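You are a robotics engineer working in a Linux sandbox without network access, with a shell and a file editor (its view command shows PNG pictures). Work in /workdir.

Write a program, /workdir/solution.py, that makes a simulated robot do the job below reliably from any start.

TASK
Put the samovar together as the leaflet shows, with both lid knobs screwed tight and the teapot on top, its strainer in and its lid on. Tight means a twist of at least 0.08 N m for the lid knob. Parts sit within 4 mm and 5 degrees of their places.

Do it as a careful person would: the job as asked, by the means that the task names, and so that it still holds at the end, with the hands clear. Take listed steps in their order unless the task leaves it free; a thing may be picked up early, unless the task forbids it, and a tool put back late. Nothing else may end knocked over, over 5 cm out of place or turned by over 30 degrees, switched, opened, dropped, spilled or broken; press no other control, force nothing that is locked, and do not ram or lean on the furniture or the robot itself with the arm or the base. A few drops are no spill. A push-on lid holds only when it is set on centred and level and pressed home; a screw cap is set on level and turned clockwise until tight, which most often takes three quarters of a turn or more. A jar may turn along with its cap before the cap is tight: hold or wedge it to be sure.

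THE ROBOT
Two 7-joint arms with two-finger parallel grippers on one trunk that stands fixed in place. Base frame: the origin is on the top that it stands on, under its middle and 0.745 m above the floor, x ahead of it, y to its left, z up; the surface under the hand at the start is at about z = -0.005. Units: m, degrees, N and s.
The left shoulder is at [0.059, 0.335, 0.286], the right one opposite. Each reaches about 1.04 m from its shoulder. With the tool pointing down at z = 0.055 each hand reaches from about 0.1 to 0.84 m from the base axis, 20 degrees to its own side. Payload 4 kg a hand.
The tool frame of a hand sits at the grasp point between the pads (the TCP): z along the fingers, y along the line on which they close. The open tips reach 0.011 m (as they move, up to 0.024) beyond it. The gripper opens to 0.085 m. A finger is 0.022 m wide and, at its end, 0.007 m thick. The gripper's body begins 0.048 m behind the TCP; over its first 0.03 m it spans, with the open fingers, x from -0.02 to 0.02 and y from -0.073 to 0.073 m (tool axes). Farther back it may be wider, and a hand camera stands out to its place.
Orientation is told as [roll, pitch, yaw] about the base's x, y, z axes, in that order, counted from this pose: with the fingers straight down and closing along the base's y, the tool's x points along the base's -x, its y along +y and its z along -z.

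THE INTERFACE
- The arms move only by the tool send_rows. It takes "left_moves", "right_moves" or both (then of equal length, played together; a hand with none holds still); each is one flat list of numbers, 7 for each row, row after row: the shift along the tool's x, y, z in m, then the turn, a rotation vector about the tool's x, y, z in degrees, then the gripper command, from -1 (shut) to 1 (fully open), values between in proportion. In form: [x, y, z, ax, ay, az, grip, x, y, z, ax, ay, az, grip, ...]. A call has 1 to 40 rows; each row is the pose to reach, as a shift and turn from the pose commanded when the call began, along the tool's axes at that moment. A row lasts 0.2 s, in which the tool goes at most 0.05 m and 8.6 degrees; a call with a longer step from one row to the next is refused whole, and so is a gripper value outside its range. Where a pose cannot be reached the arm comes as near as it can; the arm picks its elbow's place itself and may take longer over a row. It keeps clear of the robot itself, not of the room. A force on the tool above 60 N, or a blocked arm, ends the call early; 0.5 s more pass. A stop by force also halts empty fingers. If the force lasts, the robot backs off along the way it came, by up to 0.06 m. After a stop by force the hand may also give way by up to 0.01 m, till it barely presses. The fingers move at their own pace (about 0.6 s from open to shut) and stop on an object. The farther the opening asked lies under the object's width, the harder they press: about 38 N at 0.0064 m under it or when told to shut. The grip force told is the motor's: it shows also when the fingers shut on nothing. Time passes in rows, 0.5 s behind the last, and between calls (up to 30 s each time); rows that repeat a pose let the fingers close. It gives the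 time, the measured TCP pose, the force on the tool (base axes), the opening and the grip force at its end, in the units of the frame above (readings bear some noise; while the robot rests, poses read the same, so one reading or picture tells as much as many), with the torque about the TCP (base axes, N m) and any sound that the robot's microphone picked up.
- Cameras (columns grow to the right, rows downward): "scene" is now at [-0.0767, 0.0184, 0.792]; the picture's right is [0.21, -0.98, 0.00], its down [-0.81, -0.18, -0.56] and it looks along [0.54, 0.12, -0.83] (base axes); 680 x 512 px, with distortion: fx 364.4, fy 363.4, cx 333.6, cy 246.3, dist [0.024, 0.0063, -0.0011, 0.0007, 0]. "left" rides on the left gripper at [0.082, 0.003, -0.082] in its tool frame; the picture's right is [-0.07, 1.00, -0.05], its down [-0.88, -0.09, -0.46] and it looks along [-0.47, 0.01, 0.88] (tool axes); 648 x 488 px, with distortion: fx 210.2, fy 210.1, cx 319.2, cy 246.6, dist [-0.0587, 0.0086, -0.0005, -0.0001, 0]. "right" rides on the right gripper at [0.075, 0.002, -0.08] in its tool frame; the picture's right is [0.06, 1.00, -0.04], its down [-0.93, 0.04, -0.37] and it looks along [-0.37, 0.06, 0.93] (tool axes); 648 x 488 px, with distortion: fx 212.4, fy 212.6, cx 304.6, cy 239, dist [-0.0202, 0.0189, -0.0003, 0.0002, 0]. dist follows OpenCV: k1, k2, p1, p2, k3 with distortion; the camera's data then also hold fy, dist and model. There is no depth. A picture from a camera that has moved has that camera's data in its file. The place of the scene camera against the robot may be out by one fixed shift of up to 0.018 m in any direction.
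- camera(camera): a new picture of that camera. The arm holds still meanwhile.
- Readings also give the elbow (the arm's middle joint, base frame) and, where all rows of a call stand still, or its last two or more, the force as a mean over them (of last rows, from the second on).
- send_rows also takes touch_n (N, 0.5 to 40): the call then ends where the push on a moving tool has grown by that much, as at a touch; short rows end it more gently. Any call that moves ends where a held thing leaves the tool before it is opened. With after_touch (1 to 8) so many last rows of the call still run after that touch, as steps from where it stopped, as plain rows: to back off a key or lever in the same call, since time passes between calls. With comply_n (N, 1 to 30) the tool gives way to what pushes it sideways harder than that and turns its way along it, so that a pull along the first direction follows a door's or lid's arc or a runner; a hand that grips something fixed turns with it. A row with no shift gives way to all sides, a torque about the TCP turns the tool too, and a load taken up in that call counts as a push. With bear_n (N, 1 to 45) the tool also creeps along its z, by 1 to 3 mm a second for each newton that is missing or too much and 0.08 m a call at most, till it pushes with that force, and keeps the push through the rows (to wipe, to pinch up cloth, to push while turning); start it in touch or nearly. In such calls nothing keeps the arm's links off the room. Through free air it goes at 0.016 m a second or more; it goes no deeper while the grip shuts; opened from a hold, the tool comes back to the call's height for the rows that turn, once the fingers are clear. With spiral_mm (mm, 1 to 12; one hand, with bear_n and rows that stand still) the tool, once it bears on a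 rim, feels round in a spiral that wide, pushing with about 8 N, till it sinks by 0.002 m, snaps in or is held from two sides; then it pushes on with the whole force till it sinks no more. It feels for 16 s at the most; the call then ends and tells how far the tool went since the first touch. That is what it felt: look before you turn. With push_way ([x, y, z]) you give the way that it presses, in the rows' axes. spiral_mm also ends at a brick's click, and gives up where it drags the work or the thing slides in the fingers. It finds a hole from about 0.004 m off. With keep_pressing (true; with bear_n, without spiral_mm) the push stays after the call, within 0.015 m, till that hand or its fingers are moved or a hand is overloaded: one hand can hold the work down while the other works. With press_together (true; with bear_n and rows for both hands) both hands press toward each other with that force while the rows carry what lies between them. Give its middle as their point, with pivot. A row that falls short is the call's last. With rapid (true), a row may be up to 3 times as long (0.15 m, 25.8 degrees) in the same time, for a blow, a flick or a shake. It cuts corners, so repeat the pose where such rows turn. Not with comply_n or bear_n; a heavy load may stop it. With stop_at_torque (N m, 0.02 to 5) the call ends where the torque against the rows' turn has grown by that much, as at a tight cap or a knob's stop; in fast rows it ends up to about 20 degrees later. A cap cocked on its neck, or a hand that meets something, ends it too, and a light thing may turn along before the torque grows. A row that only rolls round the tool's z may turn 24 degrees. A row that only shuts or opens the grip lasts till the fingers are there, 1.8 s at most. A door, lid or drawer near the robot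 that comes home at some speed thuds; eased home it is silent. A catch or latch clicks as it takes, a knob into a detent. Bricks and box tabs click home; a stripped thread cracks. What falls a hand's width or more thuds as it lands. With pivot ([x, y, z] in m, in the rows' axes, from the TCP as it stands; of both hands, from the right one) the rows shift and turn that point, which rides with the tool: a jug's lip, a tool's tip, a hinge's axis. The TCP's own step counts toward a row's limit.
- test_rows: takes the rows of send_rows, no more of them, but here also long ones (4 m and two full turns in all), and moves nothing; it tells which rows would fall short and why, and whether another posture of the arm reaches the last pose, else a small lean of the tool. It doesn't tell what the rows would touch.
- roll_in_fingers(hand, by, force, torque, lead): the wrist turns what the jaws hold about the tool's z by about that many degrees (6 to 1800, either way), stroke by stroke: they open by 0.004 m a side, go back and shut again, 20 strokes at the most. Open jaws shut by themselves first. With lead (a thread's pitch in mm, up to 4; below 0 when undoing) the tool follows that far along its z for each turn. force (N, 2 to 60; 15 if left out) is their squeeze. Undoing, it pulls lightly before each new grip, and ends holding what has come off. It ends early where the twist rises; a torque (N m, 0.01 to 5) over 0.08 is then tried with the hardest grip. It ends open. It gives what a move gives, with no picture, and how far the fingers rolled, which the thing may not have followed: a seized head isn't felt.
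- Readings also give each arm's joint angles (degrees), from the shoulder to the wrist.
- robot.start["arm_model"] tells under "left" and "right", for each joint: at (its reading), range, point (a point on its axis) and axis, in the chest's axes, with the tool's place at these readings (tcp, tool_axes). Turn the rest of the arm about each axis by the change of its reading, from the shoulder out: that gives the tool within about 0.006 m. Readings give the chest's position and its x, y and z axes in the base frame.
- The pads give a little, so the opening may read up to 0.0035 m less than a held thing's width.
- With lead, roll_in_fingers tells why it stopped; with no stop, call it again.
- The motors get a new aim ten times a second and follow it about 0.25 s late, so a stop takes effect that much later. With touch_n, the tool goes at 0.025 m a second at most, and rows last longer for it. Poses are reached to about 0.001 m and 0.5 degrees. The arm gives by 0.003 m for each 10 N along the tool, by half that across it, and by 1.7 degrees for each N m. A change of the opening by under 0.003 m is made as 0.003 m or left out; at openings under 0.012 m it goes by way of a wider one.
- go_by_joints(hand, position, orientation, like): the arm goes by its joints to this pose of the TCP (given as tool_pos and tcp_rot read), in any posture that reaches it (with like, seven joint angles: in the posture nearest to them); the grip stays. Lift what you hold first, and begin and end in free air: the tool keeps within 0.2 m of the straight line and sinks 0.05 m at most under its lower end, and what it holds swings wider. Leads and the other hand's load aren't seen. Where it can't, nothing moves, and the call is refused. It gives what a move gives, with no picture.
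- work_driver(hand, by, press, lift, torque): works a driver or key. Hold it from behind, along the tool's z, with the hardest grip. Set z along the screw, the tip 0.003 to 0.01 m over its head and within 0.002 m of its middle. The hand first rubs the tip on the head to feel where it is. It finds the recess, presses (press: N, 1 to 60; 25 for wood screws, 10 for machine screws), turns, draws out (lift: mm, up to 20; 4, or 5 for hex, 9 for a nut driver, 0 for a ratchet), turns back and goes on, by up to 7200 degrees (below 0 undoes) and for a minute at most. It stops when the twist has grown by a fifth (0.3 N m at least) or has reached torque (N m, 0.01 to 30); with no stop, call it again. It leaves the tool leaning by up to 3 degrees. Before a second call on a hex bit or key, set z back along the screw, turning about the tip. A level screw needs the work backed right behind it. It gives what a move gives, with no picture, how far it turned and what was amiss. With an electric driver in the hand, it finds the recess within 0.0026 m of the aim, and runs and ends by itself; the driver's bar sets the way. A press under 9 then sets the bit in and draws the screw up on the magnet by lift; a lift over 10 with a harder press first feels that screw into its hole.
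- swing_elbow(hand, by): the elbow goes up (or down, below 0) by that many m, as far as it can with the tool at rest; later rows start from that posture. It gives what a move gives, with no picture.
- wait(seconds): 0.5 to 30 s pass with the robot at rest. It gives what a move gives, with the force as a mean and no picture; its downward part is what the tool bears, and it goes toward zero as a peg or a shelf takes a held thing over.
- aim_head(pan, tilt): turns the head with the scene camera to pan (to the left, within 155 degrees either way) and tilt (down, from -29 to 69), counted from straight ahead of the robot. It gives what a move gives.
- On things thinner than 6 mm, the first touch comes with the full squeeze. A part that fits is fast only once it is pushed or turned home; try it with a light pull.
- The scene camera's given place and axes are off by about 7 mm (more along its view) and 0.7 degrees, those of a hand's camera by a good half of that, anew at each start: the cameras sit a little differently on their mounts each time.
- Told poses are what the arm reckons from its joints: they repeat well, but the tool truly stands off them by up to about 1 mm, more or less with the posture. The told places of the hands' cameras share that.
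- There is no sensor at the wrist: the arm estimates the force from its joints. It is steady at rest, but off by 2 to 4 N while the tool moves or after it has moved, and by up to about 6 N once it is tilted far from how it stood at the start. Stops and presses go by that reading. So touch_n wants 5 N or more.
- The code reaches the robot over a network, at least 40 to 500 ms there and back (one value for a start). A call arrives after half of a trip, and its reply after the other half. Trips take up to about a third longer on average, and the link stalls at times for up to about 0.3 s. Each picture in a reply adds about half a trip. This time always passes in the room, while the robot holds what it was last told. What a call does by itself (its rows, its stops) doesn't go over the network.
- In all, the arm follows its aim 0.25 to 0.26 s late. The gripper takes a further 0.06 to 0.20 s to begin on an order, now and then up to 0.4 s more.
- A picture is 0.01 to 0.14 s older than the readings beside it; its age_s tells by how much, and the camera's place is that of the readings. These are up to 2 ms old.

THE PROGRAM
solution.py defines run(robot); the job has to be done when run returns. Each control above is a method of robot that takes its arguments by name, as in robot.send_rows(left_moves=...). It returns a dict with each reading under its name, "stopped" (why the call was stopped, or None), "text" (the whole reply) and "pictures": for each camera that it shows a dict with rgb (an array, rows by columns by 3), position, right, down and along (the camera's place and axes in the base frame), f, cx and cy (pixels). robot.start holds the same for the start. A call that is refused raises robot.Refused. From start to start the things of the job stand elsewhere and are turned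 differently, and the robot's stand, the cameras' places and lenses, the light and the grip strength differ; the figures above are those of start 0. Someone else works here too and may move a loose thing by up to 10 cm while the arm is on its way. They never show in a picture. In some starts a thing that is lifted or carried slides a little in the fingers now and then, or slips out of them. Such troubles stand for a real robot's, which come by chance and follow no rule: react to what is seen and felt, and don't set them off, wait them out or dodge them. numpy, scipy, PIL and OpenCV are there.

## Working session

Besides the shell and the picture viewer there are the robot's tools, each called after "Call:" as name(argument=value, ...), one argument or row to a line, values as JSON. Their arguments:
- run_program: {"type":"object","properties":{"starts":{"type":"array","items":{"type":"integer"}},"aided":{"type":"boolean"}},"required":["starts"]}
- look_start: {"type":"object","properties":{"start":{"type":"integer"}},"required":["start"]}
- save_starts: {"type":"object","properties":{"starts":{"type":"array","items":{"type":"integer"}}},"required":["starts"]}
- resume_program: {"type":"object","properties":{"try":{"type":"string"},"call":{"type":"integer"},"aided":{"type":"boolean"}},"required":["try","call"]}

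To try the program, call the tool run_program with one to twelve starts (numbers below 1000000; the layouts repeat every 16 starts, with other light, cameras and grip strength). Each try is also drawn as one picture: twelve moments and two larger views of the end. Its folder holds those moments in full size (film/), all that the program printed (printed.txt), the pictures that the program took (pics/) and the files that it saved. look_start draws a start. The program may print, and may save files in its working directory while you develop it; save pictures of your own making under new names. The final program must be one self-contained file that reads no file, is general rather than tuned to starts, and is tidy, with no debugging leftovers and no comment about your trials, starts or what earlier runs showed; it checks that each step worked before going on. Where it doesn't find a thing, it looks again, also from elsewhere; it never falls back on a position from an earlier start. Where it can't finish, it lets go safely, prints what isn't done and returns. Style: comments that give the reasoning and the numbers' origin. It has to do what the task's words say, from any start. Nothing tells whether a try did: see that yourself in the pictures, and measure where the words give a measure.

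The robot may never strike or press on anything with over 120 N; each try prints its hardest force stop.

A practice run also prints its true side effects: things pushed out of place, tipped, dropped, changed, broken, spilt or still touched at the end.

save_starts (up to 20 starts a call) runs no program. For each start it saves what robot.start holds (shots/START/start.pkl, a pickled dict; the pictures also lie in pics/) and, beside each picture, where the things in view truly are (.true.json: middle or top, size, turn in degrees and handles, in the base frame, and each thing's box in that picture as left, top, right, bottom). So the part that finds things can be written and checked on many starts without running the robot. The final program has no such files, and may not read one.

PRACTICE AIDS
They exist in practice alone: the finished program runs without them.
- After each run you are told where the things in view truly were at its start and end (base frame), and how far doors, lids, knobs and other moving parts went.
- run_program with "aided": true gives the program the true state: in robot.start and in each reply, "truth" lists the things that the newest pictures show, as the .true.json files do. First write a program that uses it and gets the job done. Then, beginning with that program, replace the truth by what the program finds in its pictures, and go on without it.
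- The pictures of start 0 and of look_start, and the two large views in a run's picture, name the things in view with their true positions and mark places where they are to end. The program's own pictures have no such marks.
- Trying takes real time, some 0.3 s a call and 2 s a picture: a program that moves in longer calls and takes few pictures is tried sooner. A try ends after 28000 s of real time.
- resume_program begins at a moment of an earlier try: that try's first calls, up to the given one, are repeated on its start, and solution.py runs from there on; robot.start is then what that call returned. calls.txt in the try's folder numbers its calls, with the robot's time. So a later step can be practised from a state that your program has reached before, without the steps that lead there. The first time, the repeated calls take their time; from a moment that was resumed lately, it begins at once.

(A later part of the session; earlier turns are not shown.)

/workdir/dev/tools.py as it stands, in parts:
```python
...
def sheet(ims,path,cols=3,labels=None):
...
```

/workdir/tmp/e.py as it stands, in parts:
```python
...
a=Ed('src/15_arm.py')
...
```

Call:
run_program(
  starts=[345,346,347,348,349,350,351,352,353,354,355,356],
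)

```text
start 345: the program ran to its end; ended at 947 s after 378 calls; force stops 0; side effects: none; picture: runs/038_start345/film.png
truly, at the start (base frame, m): tap handle middle [0.576, -0.058, 0.035], turned -137.0 degrees; samovar lid middle [0.541, -0.33, 0.021], turned -46.0 degrees; samovar crown middle [0.307, 0.187, 0.028], turned -4.0 degrees; dotted teapot middle [0.157, 0.092, 0.039], turned -50.0 degrees; tea strainer middle [0.176, 0.258, 0.022], turned -39.0 degrees; teapot lid middle [0.657, -0.153, 0.017], turned -63.0 degrees; lid knob middle [0.505, 0.04, 0.015], turned 135.0 degrees; lid knob middle [0.703, -0.212, 0.015], turned 91.0 degrees; samovar body middle [0.353, -0.06, 0.083], turned 130.0 degrees; wooden block middle [0.383, 0.104, 0.013], turned -140.0 degrees; blue board middle [0.371, -0.044, -0.002], turned 130.0 degrees
truly, at the end (base frame, m): tap handle middle [0.419, -0.004, 0.107], turned -50.0 degrees; samovar lid middle [0.325, -0.083, 0.174], turned -48.0 degrees; samovar crown middle [0.325, -0.083, 0.191], turned -68.0 degrees; dotted teapot middle [0.325, -0.082, 0.236], turned 131.0 degrees; tea strainer middle [0.325, -0.082, 0.261], turned -34.0 degrees; teapot lid middle [0.325, -0.082, 0.288], turned -33.0 degrees; lid knob middle [0.284, -0.036, 0.181], turned -15.0 degrees; samovar leaflet middle [0.371, -0.497, 0.126], turned 128.0 degrees
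The samovar is put together.

start 346: the program ran to its end; ended at 1246 s after 571 calls; force stops 0; side effects: none; picture: runs/038_start346/film.png
truly, at the start (base frame, m): tap handle middle [0.511, 0.085, 0.031], turned 52.0 degrees; samovar lid middle [0.597, -0.215, 0.017], turned 60.0 degrees; samovar crown middle [0.373, 0.2, 0.024], turned 174.0 degrees; dotted teapot middle [0.167, 0.072, 0.035], turned 134.0 degrees; tea strainer middle [0.718, -0.174, 0.019], turned 101.0 degrees; teapot lid middle [0.186, 0.201, 0.014], turned 78.0 degrees; lid knob middle [0.591, 0.013, 0.011], turned 145.0 degrees; lid knob middle [0.718, -0.126, 0.011], turned -122.0 degrees; samovar body middle [0.409, -0.064, 0.079], turned 140.0 degrees; blue board middle [0.425, -0.046, -0.005], turned 140.0 degrees; samovar leaflet middle [0.436, -0.464, 0.123], turned 142.0 degrees; wooden block middle [0.413, 0.102, 0.009], turned -130.0 degrees
truly, at the end (base frame, m): tap handle middle [0.465, 0.001, 0.103], turned -40.0 degrees; samovar lid middle [0.387, -0.092, 0.17], turned 139.0 degrees; samovar crown middle [0.388, -0.092, 0.187], turned 126.0 degrees; dotted teapot middle [0.387, -0.091, 0.232], turned 139.0 degrees; tea strainer middle [0.387, -0.092, 0.258], turned 114.0 degrees; teapot lid middle [0.387, -0.092, 0.285], turned 59.0 degrees; lid knob middle [0.34, -0.051, 0.177], turned -170.0 degrees; lid knob middle [0.434, -0.132, 0.177], turned 93.0 degrees; samovar leaflet middle [0.436, -0.464, 0.123], turned 142.0 degrees; gherkin middle [0.054, -0.643, 0.158], turned -90.0 degrees; gherkin middle [0.037, -0.618, 0.159], turned -50.0 degrees; open gherkin jar middle [0.033, -0.638, 0.169], turned -130.0 degrees; gherkin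 middle [0.029, -0.659, 0.156], turned -130.0 degrees; gherkin middle [0.013, -0.634, 0.161], turned -10.0 degrees
Trouble: the right arm stopped: stopped in row 6 (right hand): the held thing left the tool; the commanded pose is now the measured one.
Trouble: the right arm stopped: stopped in row 4 (right hand): the held thing left the tool; the commanded pose is now the measured one.
Trouble: the right arm stopped: stopped in row 4 (right hand): the held thing left the tool; the commanded pose is now the measured one.
Trouble: the right arm stopped: stopped in row 5 (right hand): the held thing left the tool; the commanded pose is now the measured one.
The samovar is put together.

start 347: the program ran to its end; ended at 879 s after 447 calls; force stops 0; side effects: none; picture: runs/038_start347/film.png
truly, at the start (base frame, m): tap handle middle [0.525, 0.119, 0.038], turned -172.0 degrees; samovar lid middle [0.6, -0.2, 0.024], turned 57.0 degrees; samovar crown middle [0.382, 0.269, 0.031], turned 8.0 degrees; dotted teapot middle [0.223, 0.119, 0.042], turned 124.0 degrees; tea strainer middle [0.755, -0.141, 0.026], turned -130.0 degrees; teapot lid middle [0.279, 0.331, 0.021], turned 46.0 degrees; lid knob middle [0.664, 0.053, 0.012], turned 16.0 degrees; lid knob middle [0.704, -0.077, 0.019], turned 103.0 degrees; samovar body middle [0.425, -0.014, 0.086], turned 138.0 degrees; blue board middle [0.441, 0.003, 0.002], turned 138.0 degrees; samovar leaflet middle [0.463, -0.447, 0.13], turned 143.0 degrees; wooden block middle [0.434, 0.152, 0.016], turned -132.0 degrees
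truly, at the end (base frame, m): tap handle middle [0.483, 0.049, 0.11], turned 138.0 degrees; samovar lid middle [0.401, -0.04, 0.177], turned 138.0 degrees; samovar crown middle [0.402, -0.041, 0.194], turned -52.0 degrees; dotted teapot middle [0.401, -0.041, 0.239], turned 140.0 degrees; tea strainer middle [0.401, -0.041, 0.265], turned -106.0 degrees; teapot lid middle [0.401, -0.041, 0.292], turned 8.0 degrees; lid knob middle [0.355, 0.001, 0.184], turned -10.0 degrees; lid knob middle [0.447, -0.082, 0.184], turned 171.0 degrees; gherkin middle [0.051, -0.581, 0.165], turned -92.0 degrees; samovar leaflet middle [0.463, -0.447, 0.13], turned 143.0 degrees; gherkin middle [0.035, -0.556, 0.166], turned -52.0 degrees; open gherkin jar middle [0.031, -0.576, 0.176], turned -132.0 degrees; gherkin middle [0.026, -0.596, 0.163], turned -132.0 degrees; gherkin middle [0.01, -0.571, 0.168], turned -12.0 degrees
Trouble: the left arm stopped: stopped in row 19 (left hand): the held thing left the tool; the commanded pose is now the measured one.
Trouble: the right arm stopped: stopped in row 5 (right hand): the held thing left the tool; the commanded pose is now the measured one.
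The samovar is put together.

start 348: the program ran to its end; ended at 942 s after 397 calls; force stops 0; side effects: none; picture: runs/038_start348/film.png
truly, at the start (base frame, m): tap handle middle [0.411, 0.274, 0.041], turned -112.0 degrees; samovar lid middle [0.572, -0.154, 0.027], turned 114.0 degrees; samovar crown middle [0.319, 0.223, 0.034], turned -81.0 degrees; dotted teapot middle [0.193, 0.08, 0.045], turned 155.0 degrees; tea strainer middle [0.307, 0.351, 0.028], turned -7.0 degrees; teapot lid middle [0.728, -0.057, 0.023], turned 72.0 degrees; lid knob middle [0.54, 0.105, 0.021], turned 149.0 degrees; lid knob middle [0.744, -0.243, 0.012], turned 91.0 degrees; samovar body middle [0.42, 0.008, 0.089], turned 137.0 degrees; blue board middle [0.436, 0.026, 0.004], turned 137.0 degrees; wooden block middle [0.432, 0.174, 0.019], turned -133.0 degrees
truly, at the end (base frame, m): tap handle middle [0.478, 0.071, 0.113], turned -44.0 degrees; samovar lid middle [0.396, -0.017, 0.18], turned 136.0 degrees; samovar crown middle [0.396, -0.017, 0.197], turned -147.0 degrees; dotted teapot middle [0.396, -0.016, 0.242], turned 137.0 degrees; tea strainer middle [0.396, -0.017, 0.267], turned -24.0 degrees; teapot lid middle [0.396, -0.018, 0.294], turned 91.0 degrees; lid knob middle [0.44, -0.06, 0.187], turned 92.0 degrees; lid knob middle [0.352, 0.026, 0.187], turned 146.0 degrees; gherkin middle [0.034, -0.55, 0.167], turned -93.0 degrees; samovar leaflet middle [0.399, -0.378, 0.132], turned 126.0 degrees; gherkin middle [0.019, -0.525, 0.169], turned -53.0 degrees; open gherkin jar middle [0.013, -0.545, 0.179], turned -133.0 degrees; gherkin middle [-0.007, -0.539, 0.17], turned -13.0 degrees
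The samovar is put together.

start 349: the program ran to its end; ended at 855 s after 429 calls; force stops 0; side effects: none; picture: runs/038_start349/film.png
truly, at the start (base frame, m): tap handle middle [0.647, 0.037, 0.038], turned 71.0 degrees; samovar lid middle [0.588, -0.155, 0.024], turned 146.0 degrees; samovar crown middle [0.338, 0.276, 0.031], turned 81.0 degrees; dotted teapot middle [0.171, 0.115, 0.042], turned 126.0 degrees; tea strainer middle [0.497, 0.146, 0.026], turned -88.0 degrees; teapot lid middle [0.252, 0.344, 0.021], turned -141.0 degrees; lid knob middle [0.683, -0.012, 0.018], turned -118.0 degrees; lid knob middle [0.756, -0.123, 0.018], turned -166.0 degrees; wooden block middle [0.429, 0.17, 0.016], turned -131.0 degrees; samovar body middle [0.423, 0.003, 0.086], turned 139.0 degrees; blue board middle [0.439, 0.021, 0.002], turned 139.0 degrees
truly, at the end (base frame, m): tap handle middle [0.48, 0.068, 0.11], turned 140.0 degrees; samovar lid middle [0.4, -0.022, 0.177], turned 139.0 degrees; samovar crown middle [0.4, -0.022, 0.194], turned 26.0 degrees; dotted teapot middle [0.399, -0.022, 0.239], turned 139.0 degrees; tea strainer middle [0.399, -0.022, 0.265], turned -118.0 degrees; teapot lid middle [0.399, -0.022, 0.292], turned 172.0 degrees; lid knob middle [0.446, -0.063, 0.184], turned -96.0 degrees; lid knob middle [0.353, 0.018, 0.184], turned 24.0 degrees; gherkin middle [0.058, -0.569, 0.165], turned -91.0 degrees; gherkin middle [0.042, -0.544, 0.166], turned -51.0 degrees; open gherkin jar middle [0.038, -0.565, 0.176], turned -131.0 degrees; gherkin middle [0.033, -0.585, 0.163], turned -131.0 degrees; samovar leaflet middle [0.492, -0.416, 0.13], turned 140.0 degrees; gherkin middle [0.017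, -0.56, 0.168], turned -11.0 degrees
The samovar is put together.

start 350: the program ran to its end; ended at 798 s after 402 calls; force stops 0; side effects: none; picture: runs/038_start350/film.png
truly, at the start (base frame, m): tap handle middle [0.588, 0.079, 0.035], turned -134.0 degrees; samovar lid middle [0.547, -0.178, 0.021], turned 95.0 degrees; samovar crown middle [0.252, 0.196, 0.028], turned 56.0 degrees; dotted teapot middle [0.161, 0.109, 0.039], turned -47.0 degrees; tea strainer middle [0.738, -0.11, 0.022], turned -179.0 degrees; teapot lid middle [0.19, 0.314, 0.017], turned -145.0 degrees; lid knob middle [0.472, 0.167, 0.015], turned 4.0 degrees; lid knob middle [0.555, 0.103, 0.015], turned -164.0 degrees; samovar body middle [0.399, 0.019, 0.083], turned 139.0 degrees; blue board middle [0.415, 0.037, -0.002], turned 139.0 degrees; wooden block middle [0.405, 0.185, 0.013], turned -131.0 degrees; samovar leaflet middle [0.461, -0.414, 0.127], turned 147.0 degrees
truly, at the end (base frame, m): tap handle middle [0.456, 0.084, 0.107], turned -41.0 degrees; samovar lid middle [0.376, -0.008, 0.174], turned 138.0 degrees; samovar crown middle [0.377, -0.009, 0.191], turned -8.0 degrees; dotted teapot middle [0.378, -0.008, 0.236], turned 139.0 degrees; tea strainer middle [0.378, -0.008, 0.261], turned -147.0 degrees; teapot lid middle [0.379, -0.009, 0.288], turned 175.0 degrees; lid knob middle [0.33, 0.034, 0.181], turned -28.0 degrees; lid knob middle [0.423, -0.049, 0.181], turned 75.0 degrees; gherkin middle [0.037, -0.556, 0.161], turned -91.0 degrees; samovar leaflet middle [0.461, -0.414, 0.127], turned 147.0 degrees; open gherkin jar middle [0.017, -0.551, 0.173], turned -131.0 degrees; gherkin middle [0.021, -0.531, 0.163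], turned -51.0 degrees; gherkin middle [0.013, -0.572, 0.16], turned -131.0 degrees; gherkin middle [-0.003, -0.547, 0.164], turned -11.0 degrees
The samovar is put together.

start 351: the program ran to its end; ended at 871 s after 396 calls; force stops 0; side effects: none; picture: runs/038_start351/film.png
truly, at the start (base frame, m): tap handle middle [0.528, 0.117, 0.03], turned -104.0 degrees; samovar lid middle [0.56, -0.231, 0.025], turned 162.0 degrees; samovar crown middle [0.357, 0.192, 0.032], turned -108.0 degrees; dotted teapot middle [0.147, 0.063, 0.043], turned 113.0 degrees; tea strainer middle [0.722, -0.101, 0.026], turned -73.0 degrees; teapot lid middle [0.242, 0.277, 0.021], turned -30.0 degrees; lid knob middle [0.63, -0.069, 0.019], turned -136.0 degrees; lid knob middle [0.575, 0.049, 0.019], turned -127.0 degrees; samovar body middle [0.414, -0.052, 0.087], turned 140.0 degrees; wooden block middle [0.417, 0.115, 0.017], turned -130.0 degrees; blue board middle [0.429, -0.033, 0.002], turned 140.0 degrees
truly, at the end (base frame, m): tap handle middle [0.469, 0.013, 0.111], turned 139.0 degrees; samovar lid middle [0.39, -0.078, 0.178], turned 140.0 degrees; samovar crown middle [0.39, -0.078, 0.195], turned -160.0 degrees; dotted teapot middle [0.39, -0.078, 0.24], turned 139.0 degrees; tea strainer middle [0.391, -0.079, 0.265], turned -57.0 degrees; teapot lid middle [0.392, -0.078, 0.292], turned -68.0 degrees; lid knob middle [0.437, -0.118, 0.185], turned 95.0 degrees; lid knob middle [0.342, -0.039, 0.185], turned 55.0 degrees; gherkin middle [0.056, -0.629, 0.165], turned -90.0 degrees; samovar leaflet middle [0.455, -0.44, 0.13], turned 137.0 degrees; gherkin middle [0.04, -0.604, 0.167], turned -50.0 degrees; open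 gherkin jar middle [0.036, -0.625, 0.177], turned -130.0 degrees; gherkin middle [0.032, -0.645, 0.164], turned -130.0 degrees; gherkin middle [0.016, -0.621, 0.168], turned -10.0 degrees
Trouble: the lid knob does not sit in the fingers as it should.
The samovar is put together.

start 352: the program ran to its end; ended at 887 s after 414 calls; force stops 0; side effects: none; picture: runs/038_start352/film.png
truly, at the start (base frame, m): tap handle middle [0.54, 0.147, 0.036], turned -46.0 degrees; samovar lid middle [0.594, -0.205, 0.022], turned -84.0 degrees; samovar crown middle [0.356, 0.2, 0.029], turned 123.0 degrees; dotted teapot middle [0.191, 0.15, 0.04], turned -58.0 degrees; tea strainer middle [0.752, -0.142, 0.023], turned -84.0 degrees; teapot lid middle [0.172, 0.331, 0.009], turned 66.0 degrees; lid knob middle [0.678, -0.006, 0.016], turned 121.0 degrees; lid knob middle [0.722, -0.064, 0.016], turned -151.0 degrees; wooden block middle [0.44, 0.16, 0.014], turned -132.0 degrees; samovar body middle [0.432, -0.006, 0.084], turned 138.0 degrees; blue board middle [0.448, 0.012, -0.001], turned 138.0 degrees
truly, at the end (base frame, m): tap handle middle [0.489, 0.059, 0.108], turned -42.0 degrees; samovar lid middle [0.408, -0.031, 0.175], turned -42.0 degrees; samovar crown middle [0.409, -0.031, 0.192], turned 98.0 degrees; dotted teapot middle [0.41, -0.031, 0.237], turned 138.0 degrees; tea strainer middle [0.41, -0.031, 0.262], turned -70.0 degrees; teapot lid middle [0.41, -0.032, 0.289], turned -140.0 degrees; lid knob middle [0.362, 0.01, 0.182], turned 19.0 degrees; lid knob middle [0.455, -0.073, 0.182], turned -100.0 degrees; gherkin middle [0.111, -0.59, 0.162], turned -77.0 degrees; open gherkin jar middle [0.09, -0.591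, 0.174], turned -117.0 degrees; gherkin middle [0.09, -0.57, 0.164], turned -37.0 degrees; samovar leaflet middle [0.47, -0.428, 0.128], turned 136.0 degrees; gherkin middle [0.033, -0.588, 0.156], turned -132.0 degrees; gherkin middle [0.018, -0.563, 0.16], turned -12.0 degrees
The samovar is put together.

start 353: the program ran to its end; ended at 888 s after 447 calls; force stops 0; side effects: none; picture: runs/038_start353/film.png
truly, at the start (base frame, m): tap handle middle [0.472, 0.164, 0.037], turned 127.0 degrees; samovar lid middle [0.673, -0.271, 0.023], turned 28.0 degrees; samovar crown middle [0.364, 0.186, 0.03], turned 39.0 degrees; dotted teapot middle [0.157, 0.07, 0.041], turned -39.0 degrees; tea strainer middle [0.793, -0.129, 0.024], turned -155.0 degrees; teapot lid middle [0.193, 0.224, 0.019], turned -59.0 degrees; lid knob middle [0.6, 0.012, 0.017], turned 59.0 degrees; lid knob middle [0.519, 0.113, 0.017], turned 87.0 degrees; samovar body middle [0.43, -0.04, 0.085], turned 140.0 degrees; blue board middle [0.445, -0.022, 0.0], turned 140.0 degrees; wooden block middle [0.431, 0.126, 0.015], turned -130.0 degrees; samovar leaflet middle [0.41, -0.475, 0.128], turned 147.0 degrees
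truly, at the end (base frame, m): tap handle middle [0.485, 0.026, 0.109], turned 141.0 degrees; samovar lid middle [0.407, -0.068, 0.176], turned 141.0 degrees; samovar crown middle [0.408, -0.069, 0.193], turned -33.0 degrees; dotted teapot middle [0.408, -0.068, 0.238], turned 141.0 degrees; tea strainer middle [0.409, -0.067, 0.263], turned -142.0 degrees; teapot lid middle [0.408, -0.068, 0.29], turned 56.0 degrees; lid knob middle [0.456, -0.107, 0.183], turned -143.0 degrees; lid knob middle [0.359, -0.029, 0.183], turned -143.0 degrees; gherkin middle [0.082, -0.623, 0.163], turned -90.0 degrees; samovar leaflet middle [0.41, -0.475, 0.128], turned 147.0 degrees; gherkin middle [0.065, -0.599, 0.165], turned -50.0 degrees; open gherkin jar middle [0.062, -0.619, 0.175], turned -130.0 degrees; gherkin middle [0.058, -0.64, 0.162], turned -130.0 degrees; gherkin middle [0.041, -0.615, 0.166], turned -10.0 degrees
Trouble: the strainer is not where it was.
The samovar is put together.

start 354: the program ran to its end; ended at 850 s after 419 calls; force stops 0; side effects: none; picture: runs/038_start354/film.png
truly, at the start (base frame, m): tap handle middle [0.516, 0.159, 0.032], turned -39.0 degrees; samovar lid middle [0.53, -0.218, 0.018], turned -35.0 degrees; samovar crown middle [0.34, 0.215, 0.025], turned 107.0 degrees; dotted teapot middle [0.175, 0.123, 0.036], turned -60.0 degrees; tea strainer middle [0.719, -0.163, 0.019], turned 169.0 degrees; teapot lid middle [0.299, 0.402, 0.011], turned 174.0 degrees; lid knob middle [0.604, 0.087, 0.006], turned 74.0 degrees; lid knob middle [0.633, 0.027, 0.012], turned 8.0 degrees; wooden block middle [0.442, 0.18, 0.01], turned -141.0 degrees; samovar body middle [0.407, 0.017, 0.08], turned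 129.0 degrees; blue board middle [0.426, 0.032, -0.005], turned 129.0 degrees; samovar leaflet middle [0.377, -0.399, 0.123], turned 127.0 degrees
truly, at the end (base frame, m): tap handle middle [0.475, 0.071, 0.104], turned -51.0 degrees; samovar lid middle [0.38, -0.005, 0.171], turned -52.0 degrees; samovar crown middle [0.381, -0.005, 0.188], turned 138.0 degrees; dotted teapot middle [0.38, -0.005, 0.233], turned 129.0 degrees; tea strainer middle [0.38, -0.005, 0.258], turned -168.0 degrees; teapot lid middle [0.38, -0.006, 0.285], turned -26.0 degrees; lid knob middle [0.418, -0.054, 0.178], turned -96.0 degrees; lid knob middle [0.342, 0.044, 0.178], turned 9.0 degrees; samovar leaflet middle [0.377, -0.399, 0.123], turned 127.0 degrees
The samovar is put together.

start 355: the program ran to its end; ended at 1082 s after 539 calls; force stops 0; side effects: none; picture: runs/038_start355/film.png
truly, at the start (base frame, m): tap handle middle [0.553, 0.068, 0.032], turned 119.0 degrees; samovar lid middle [0.657, -0.214, 0.018], turned -42.0 degrees; samovar crown middle [0.324, 0.173, 0.025], turned 128.0 degrees; dotted teapot middle [0.235, 0.049, 0.036], turned 121.0 degrees; tea strainer middle [0.573, -0.126, 0.02], turned -147.0 degrees; teapot lid middle [0.141, 0.271, 0.006], turned -133.0 degrees; lid knob middle [0.692, 0.001, 0.013], turned -144.0 degrees; lid knob middle [0.791, -0.116, 0.013], turned 132.0 degrees; samovar leaflet middle [0.446, -0.411, 0.124], turned 134.0 degrees; samovar body middle [0.437, -0.033, 0.08], turned 141.0 degrees; wooden block middle [0.436, 0.133, 0.01], turned -129.0 degrees; blue board middle [0.452, -0.014, -0.004], turned 141.0 degrees
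truly, at the end (base frame, m): tap handle middle [0.492, 0.034, 0.104], turned 141.0 degrees; samovar lid middle [0.416, -0.061, 0.171], turned -39.0 degrees; samovar crown middle [0.417, -0.061, 0.188], turned 4.0 degrees; dotted teapot middle [0.416, -0.061, 0.233], turned 141.0 degrees; tea strainer middle [0.416, -0.061, 0.259], turned -179.0 degrees; teapot lid middle [0.417, -0.061, 0.286], turned 20.0 degrees; lid knob middle [0.464, -0.101, 0.179], turned -98.0 degrees; lid knob middle [0.368, -0.022, 0.179], turned -9.0 degrees; gherkin middle [0.114, -0.587, 0.16], turned -109.0 degrees; open gherkin jar middle [0.094, -0.594, 0.171], turned 171.0 degrees; gherkin middle [0.087, -0.575, 0.162], turned -69.0 degrees; samovar leaflet middle [0.446, -0.411, 0.124], turned 134.0 degrees
Trouble: the right arm stopped: stopped in row 4 (right hand): the held thing left the tool; the commanded pose is now the measured one.
Trouble: the right arm stopped: stopped in row 16 (right hand): the held thing left the tool; the commanded pose is now the measured one.
Trouble: the crown does not go down to its seat.
Trouble: the right arm stopped: stopped in row 4 (right hand): the held thing left the tool; the commanded pose is now the measured one.
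The samovar is put together.

start 356: the program ran to its end; ended at 803 s after 397 calls; force stops 0; side effects: none; picture: runs/038_start356/film.png
truly, at the start (base frame, m): tap handle middle [0.575, 0.045, 0.032], turned -48.0 degrees; samovar lid middle [0.567, -0.243, 0.018], turned -20.0 degrees; samovar crown middle [0.388, 0.23, 0.025], turned -110.0 degrees; dotted teapot middle [0.19, 0.118, 0.036], turned -40.0 degrees; tea strainer middle [0.299, 0.311, 0.02], turned -148.0 degrees; teapot lid middle [0.646, -0.064, 0.015], turned 11.0 degrees; lid knob middle [0.55, 0.073, 0.013], turned -120.0 degrees; lid knob middle [0.736, -0.207, 0.013], turned 127.0 degrees; samovar body middle [0.428, -0.025, 0.08], turned 132.0 degrees; blue board middle [0.446, -0.009, -0.004], turned 132.0 degrees; wooden block middle [0.455, 0.14, 0.01], turned -138.0 degrees
truly, at the end (base frame, m): tap handle middle [0.493, 0.033, 0.104], turned -48.0 degrees; samovar lid middle [0.4, -0.049, 0.171], turned -48.0 degrees; samovar crown middle [0.4, -0.049, 0.188], turned 171.0 degrees; dotted teapot middle [0.4, -0.048, 0.233], turned 132.0 degrees; tea strainer middle [0.401, -0.048, 0.259], turned -170.0 degrees; teapot lid middle [0.401, -0.048, 0.286], turned 32.0 degrees; lid knob middle [0.359, -0.002, 0.179], turned 70.0 degrees; lid knob middle [0.441, -0.095, 0.179], turned -150.0 degrees; samovar leaflet middle [0.391, -0.419, 0.124], turned 127.0 degrees; gherkin middle [-0.004, -0.548, 0.159], turned -98.0 degrees
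The samovar is put together.
```

```bash
cd /workdir && cmp solution.py tmp/final_038.py && cmp solution.py runs/038_start356/solution.py && echo same && grep -n -E "open\(|pickle|truth|DROPS|RESUME|imwrite" solution.py; sed -n 1,40p solution.py; export OMP_NUM_THREADS=1 OPENBLAS_NUM_THREADS=1; python3 - <<'E'
import glob,sys,cv2
sys.path.insert(0,'dev')
from tools import sheet
ims=[];lab=[]
for n in range(345,357):
    for f in sorted(glob.glob(f'runs/038_start{n}/pics/*.png'))[-2:]:
        ims.append(cv2.resize(cv2.imread(f)[70:330,170:450],(320,297),interpolation=cv2.INTER_CUBIC)); lab.append(str(n))
sheet(ims,'tmp/a.png',6,lab)
E
```

```text
same
"""Puts a samovar together in its leaflet's order: tap handle, lid, two knobs, crown, teapot, strainer, teapot lid.

The gridded board under the parts serves to set the three cameras right. Each thing is then found, and measured
from close by, by fitting the edges of its shape to the pictures. A part is looked at before it is taken, in the
fingers, and after it has been set on. What has moved, slipped out or sits amiss is found and done again.
"""

import collections
import copy
import functools
import itertools
import math

import cv2
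import numpy as np
from scipy import ndimage
from scipy.optimize import least_squares
from scipy.spatial.transform import Rotation


class Trouble(Exception):
    """A step did not go as planned; the text says what was seen or felt."""


# --------------------------------------------------------------------------------------
# Geometry. Lengths are in m, angles in degrees, and a pose is a 4 x 4 matrix.
# --------------------------------------------------------------------------------------

UP = np.array([0.0, 0.0, 1.0])
FINGERS_DOWN = np.diag([-1.0, 1.0, -1.0, 1.0])  # the tool at roll, pitch and yaw 0


def unit(v):
    return np.asarray(v, float) / (np.linalg.norm(v, axis=-1, keepdims=True) + 1e-12)


def wrap(angle, period=360.0):
    return (angle + period / 2) % period - period / 2
```

View /workdir/tmp/a.png

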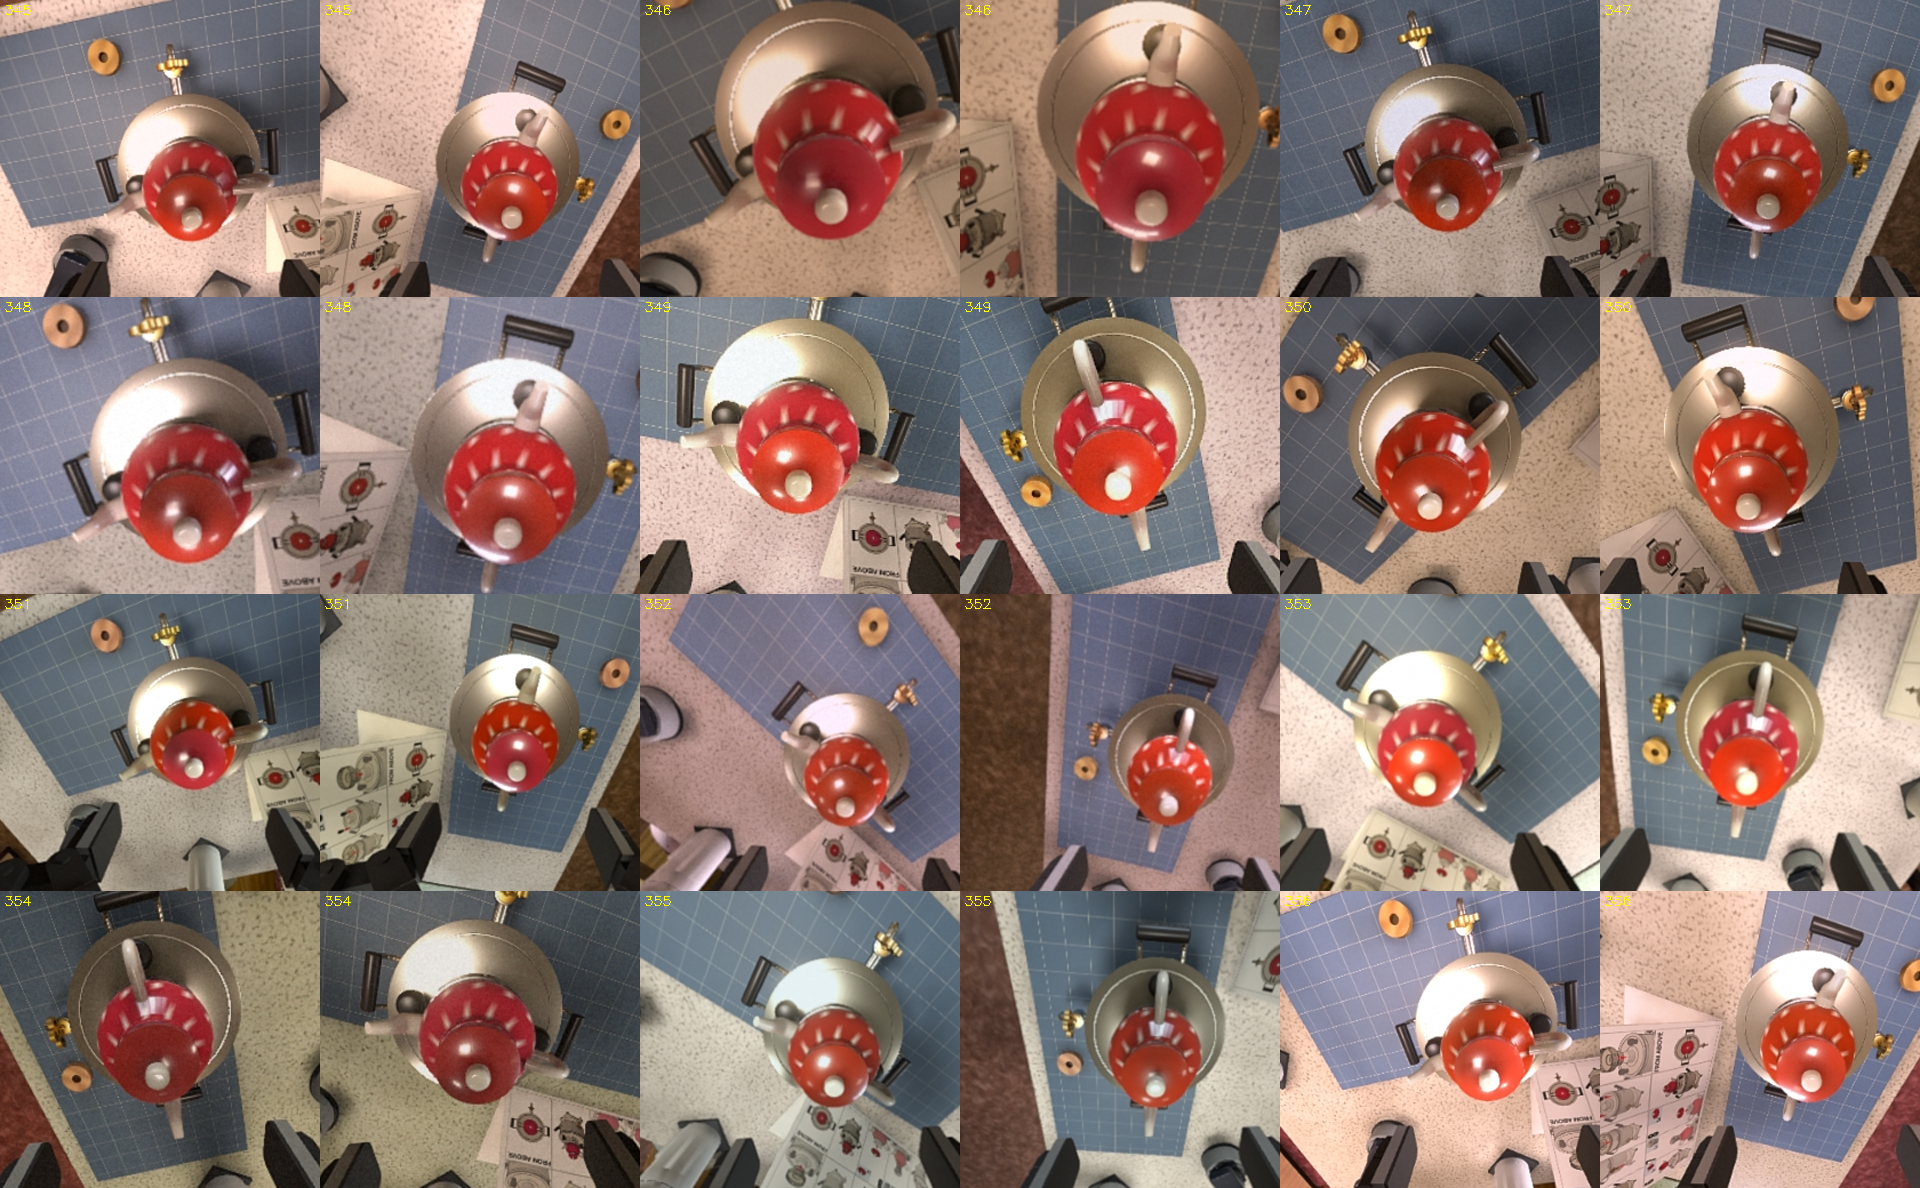

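View /workdir/runs/038_start345/film.png

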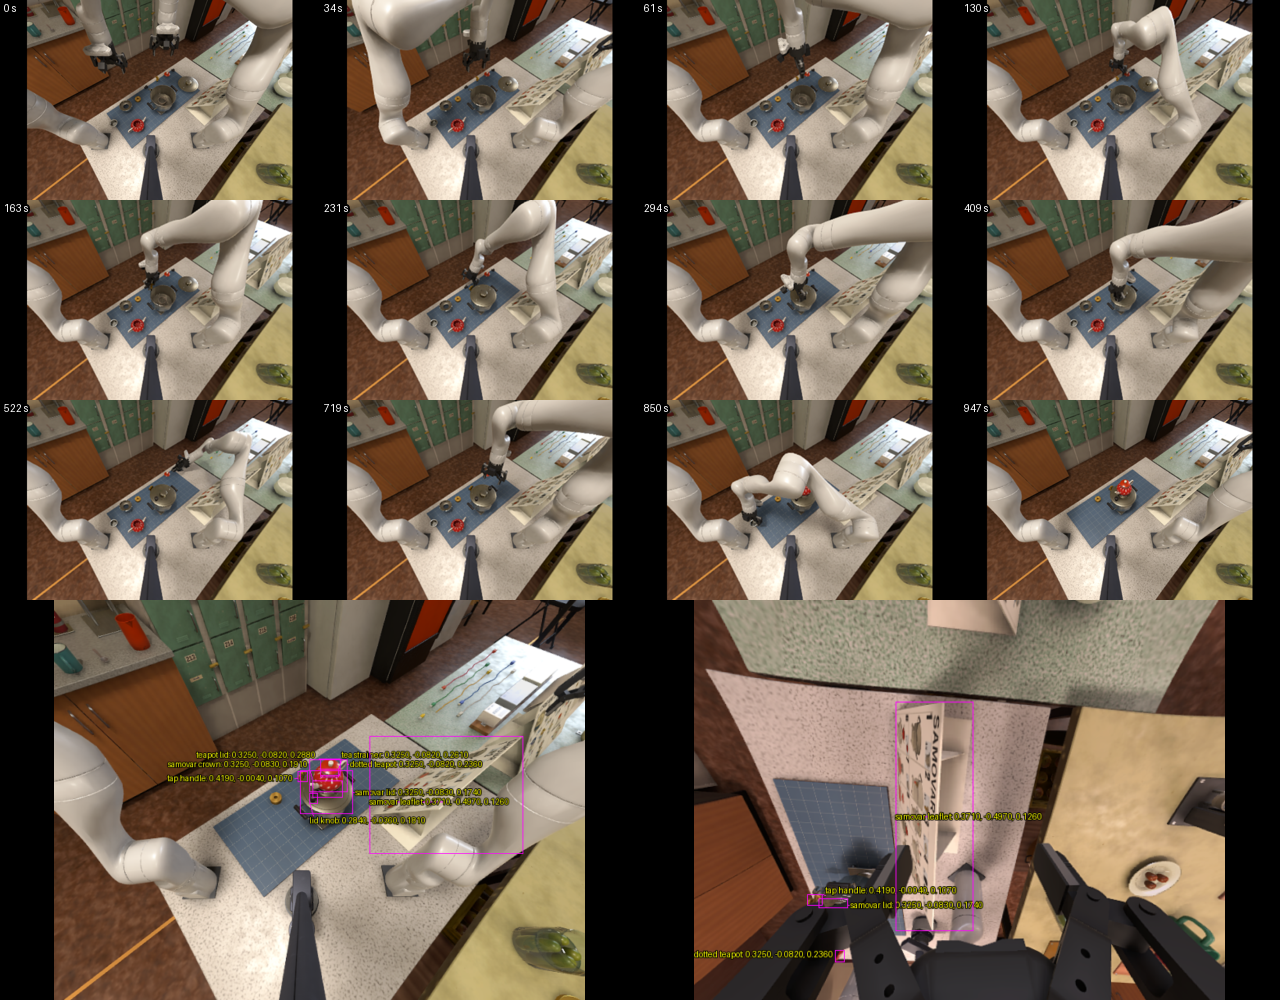

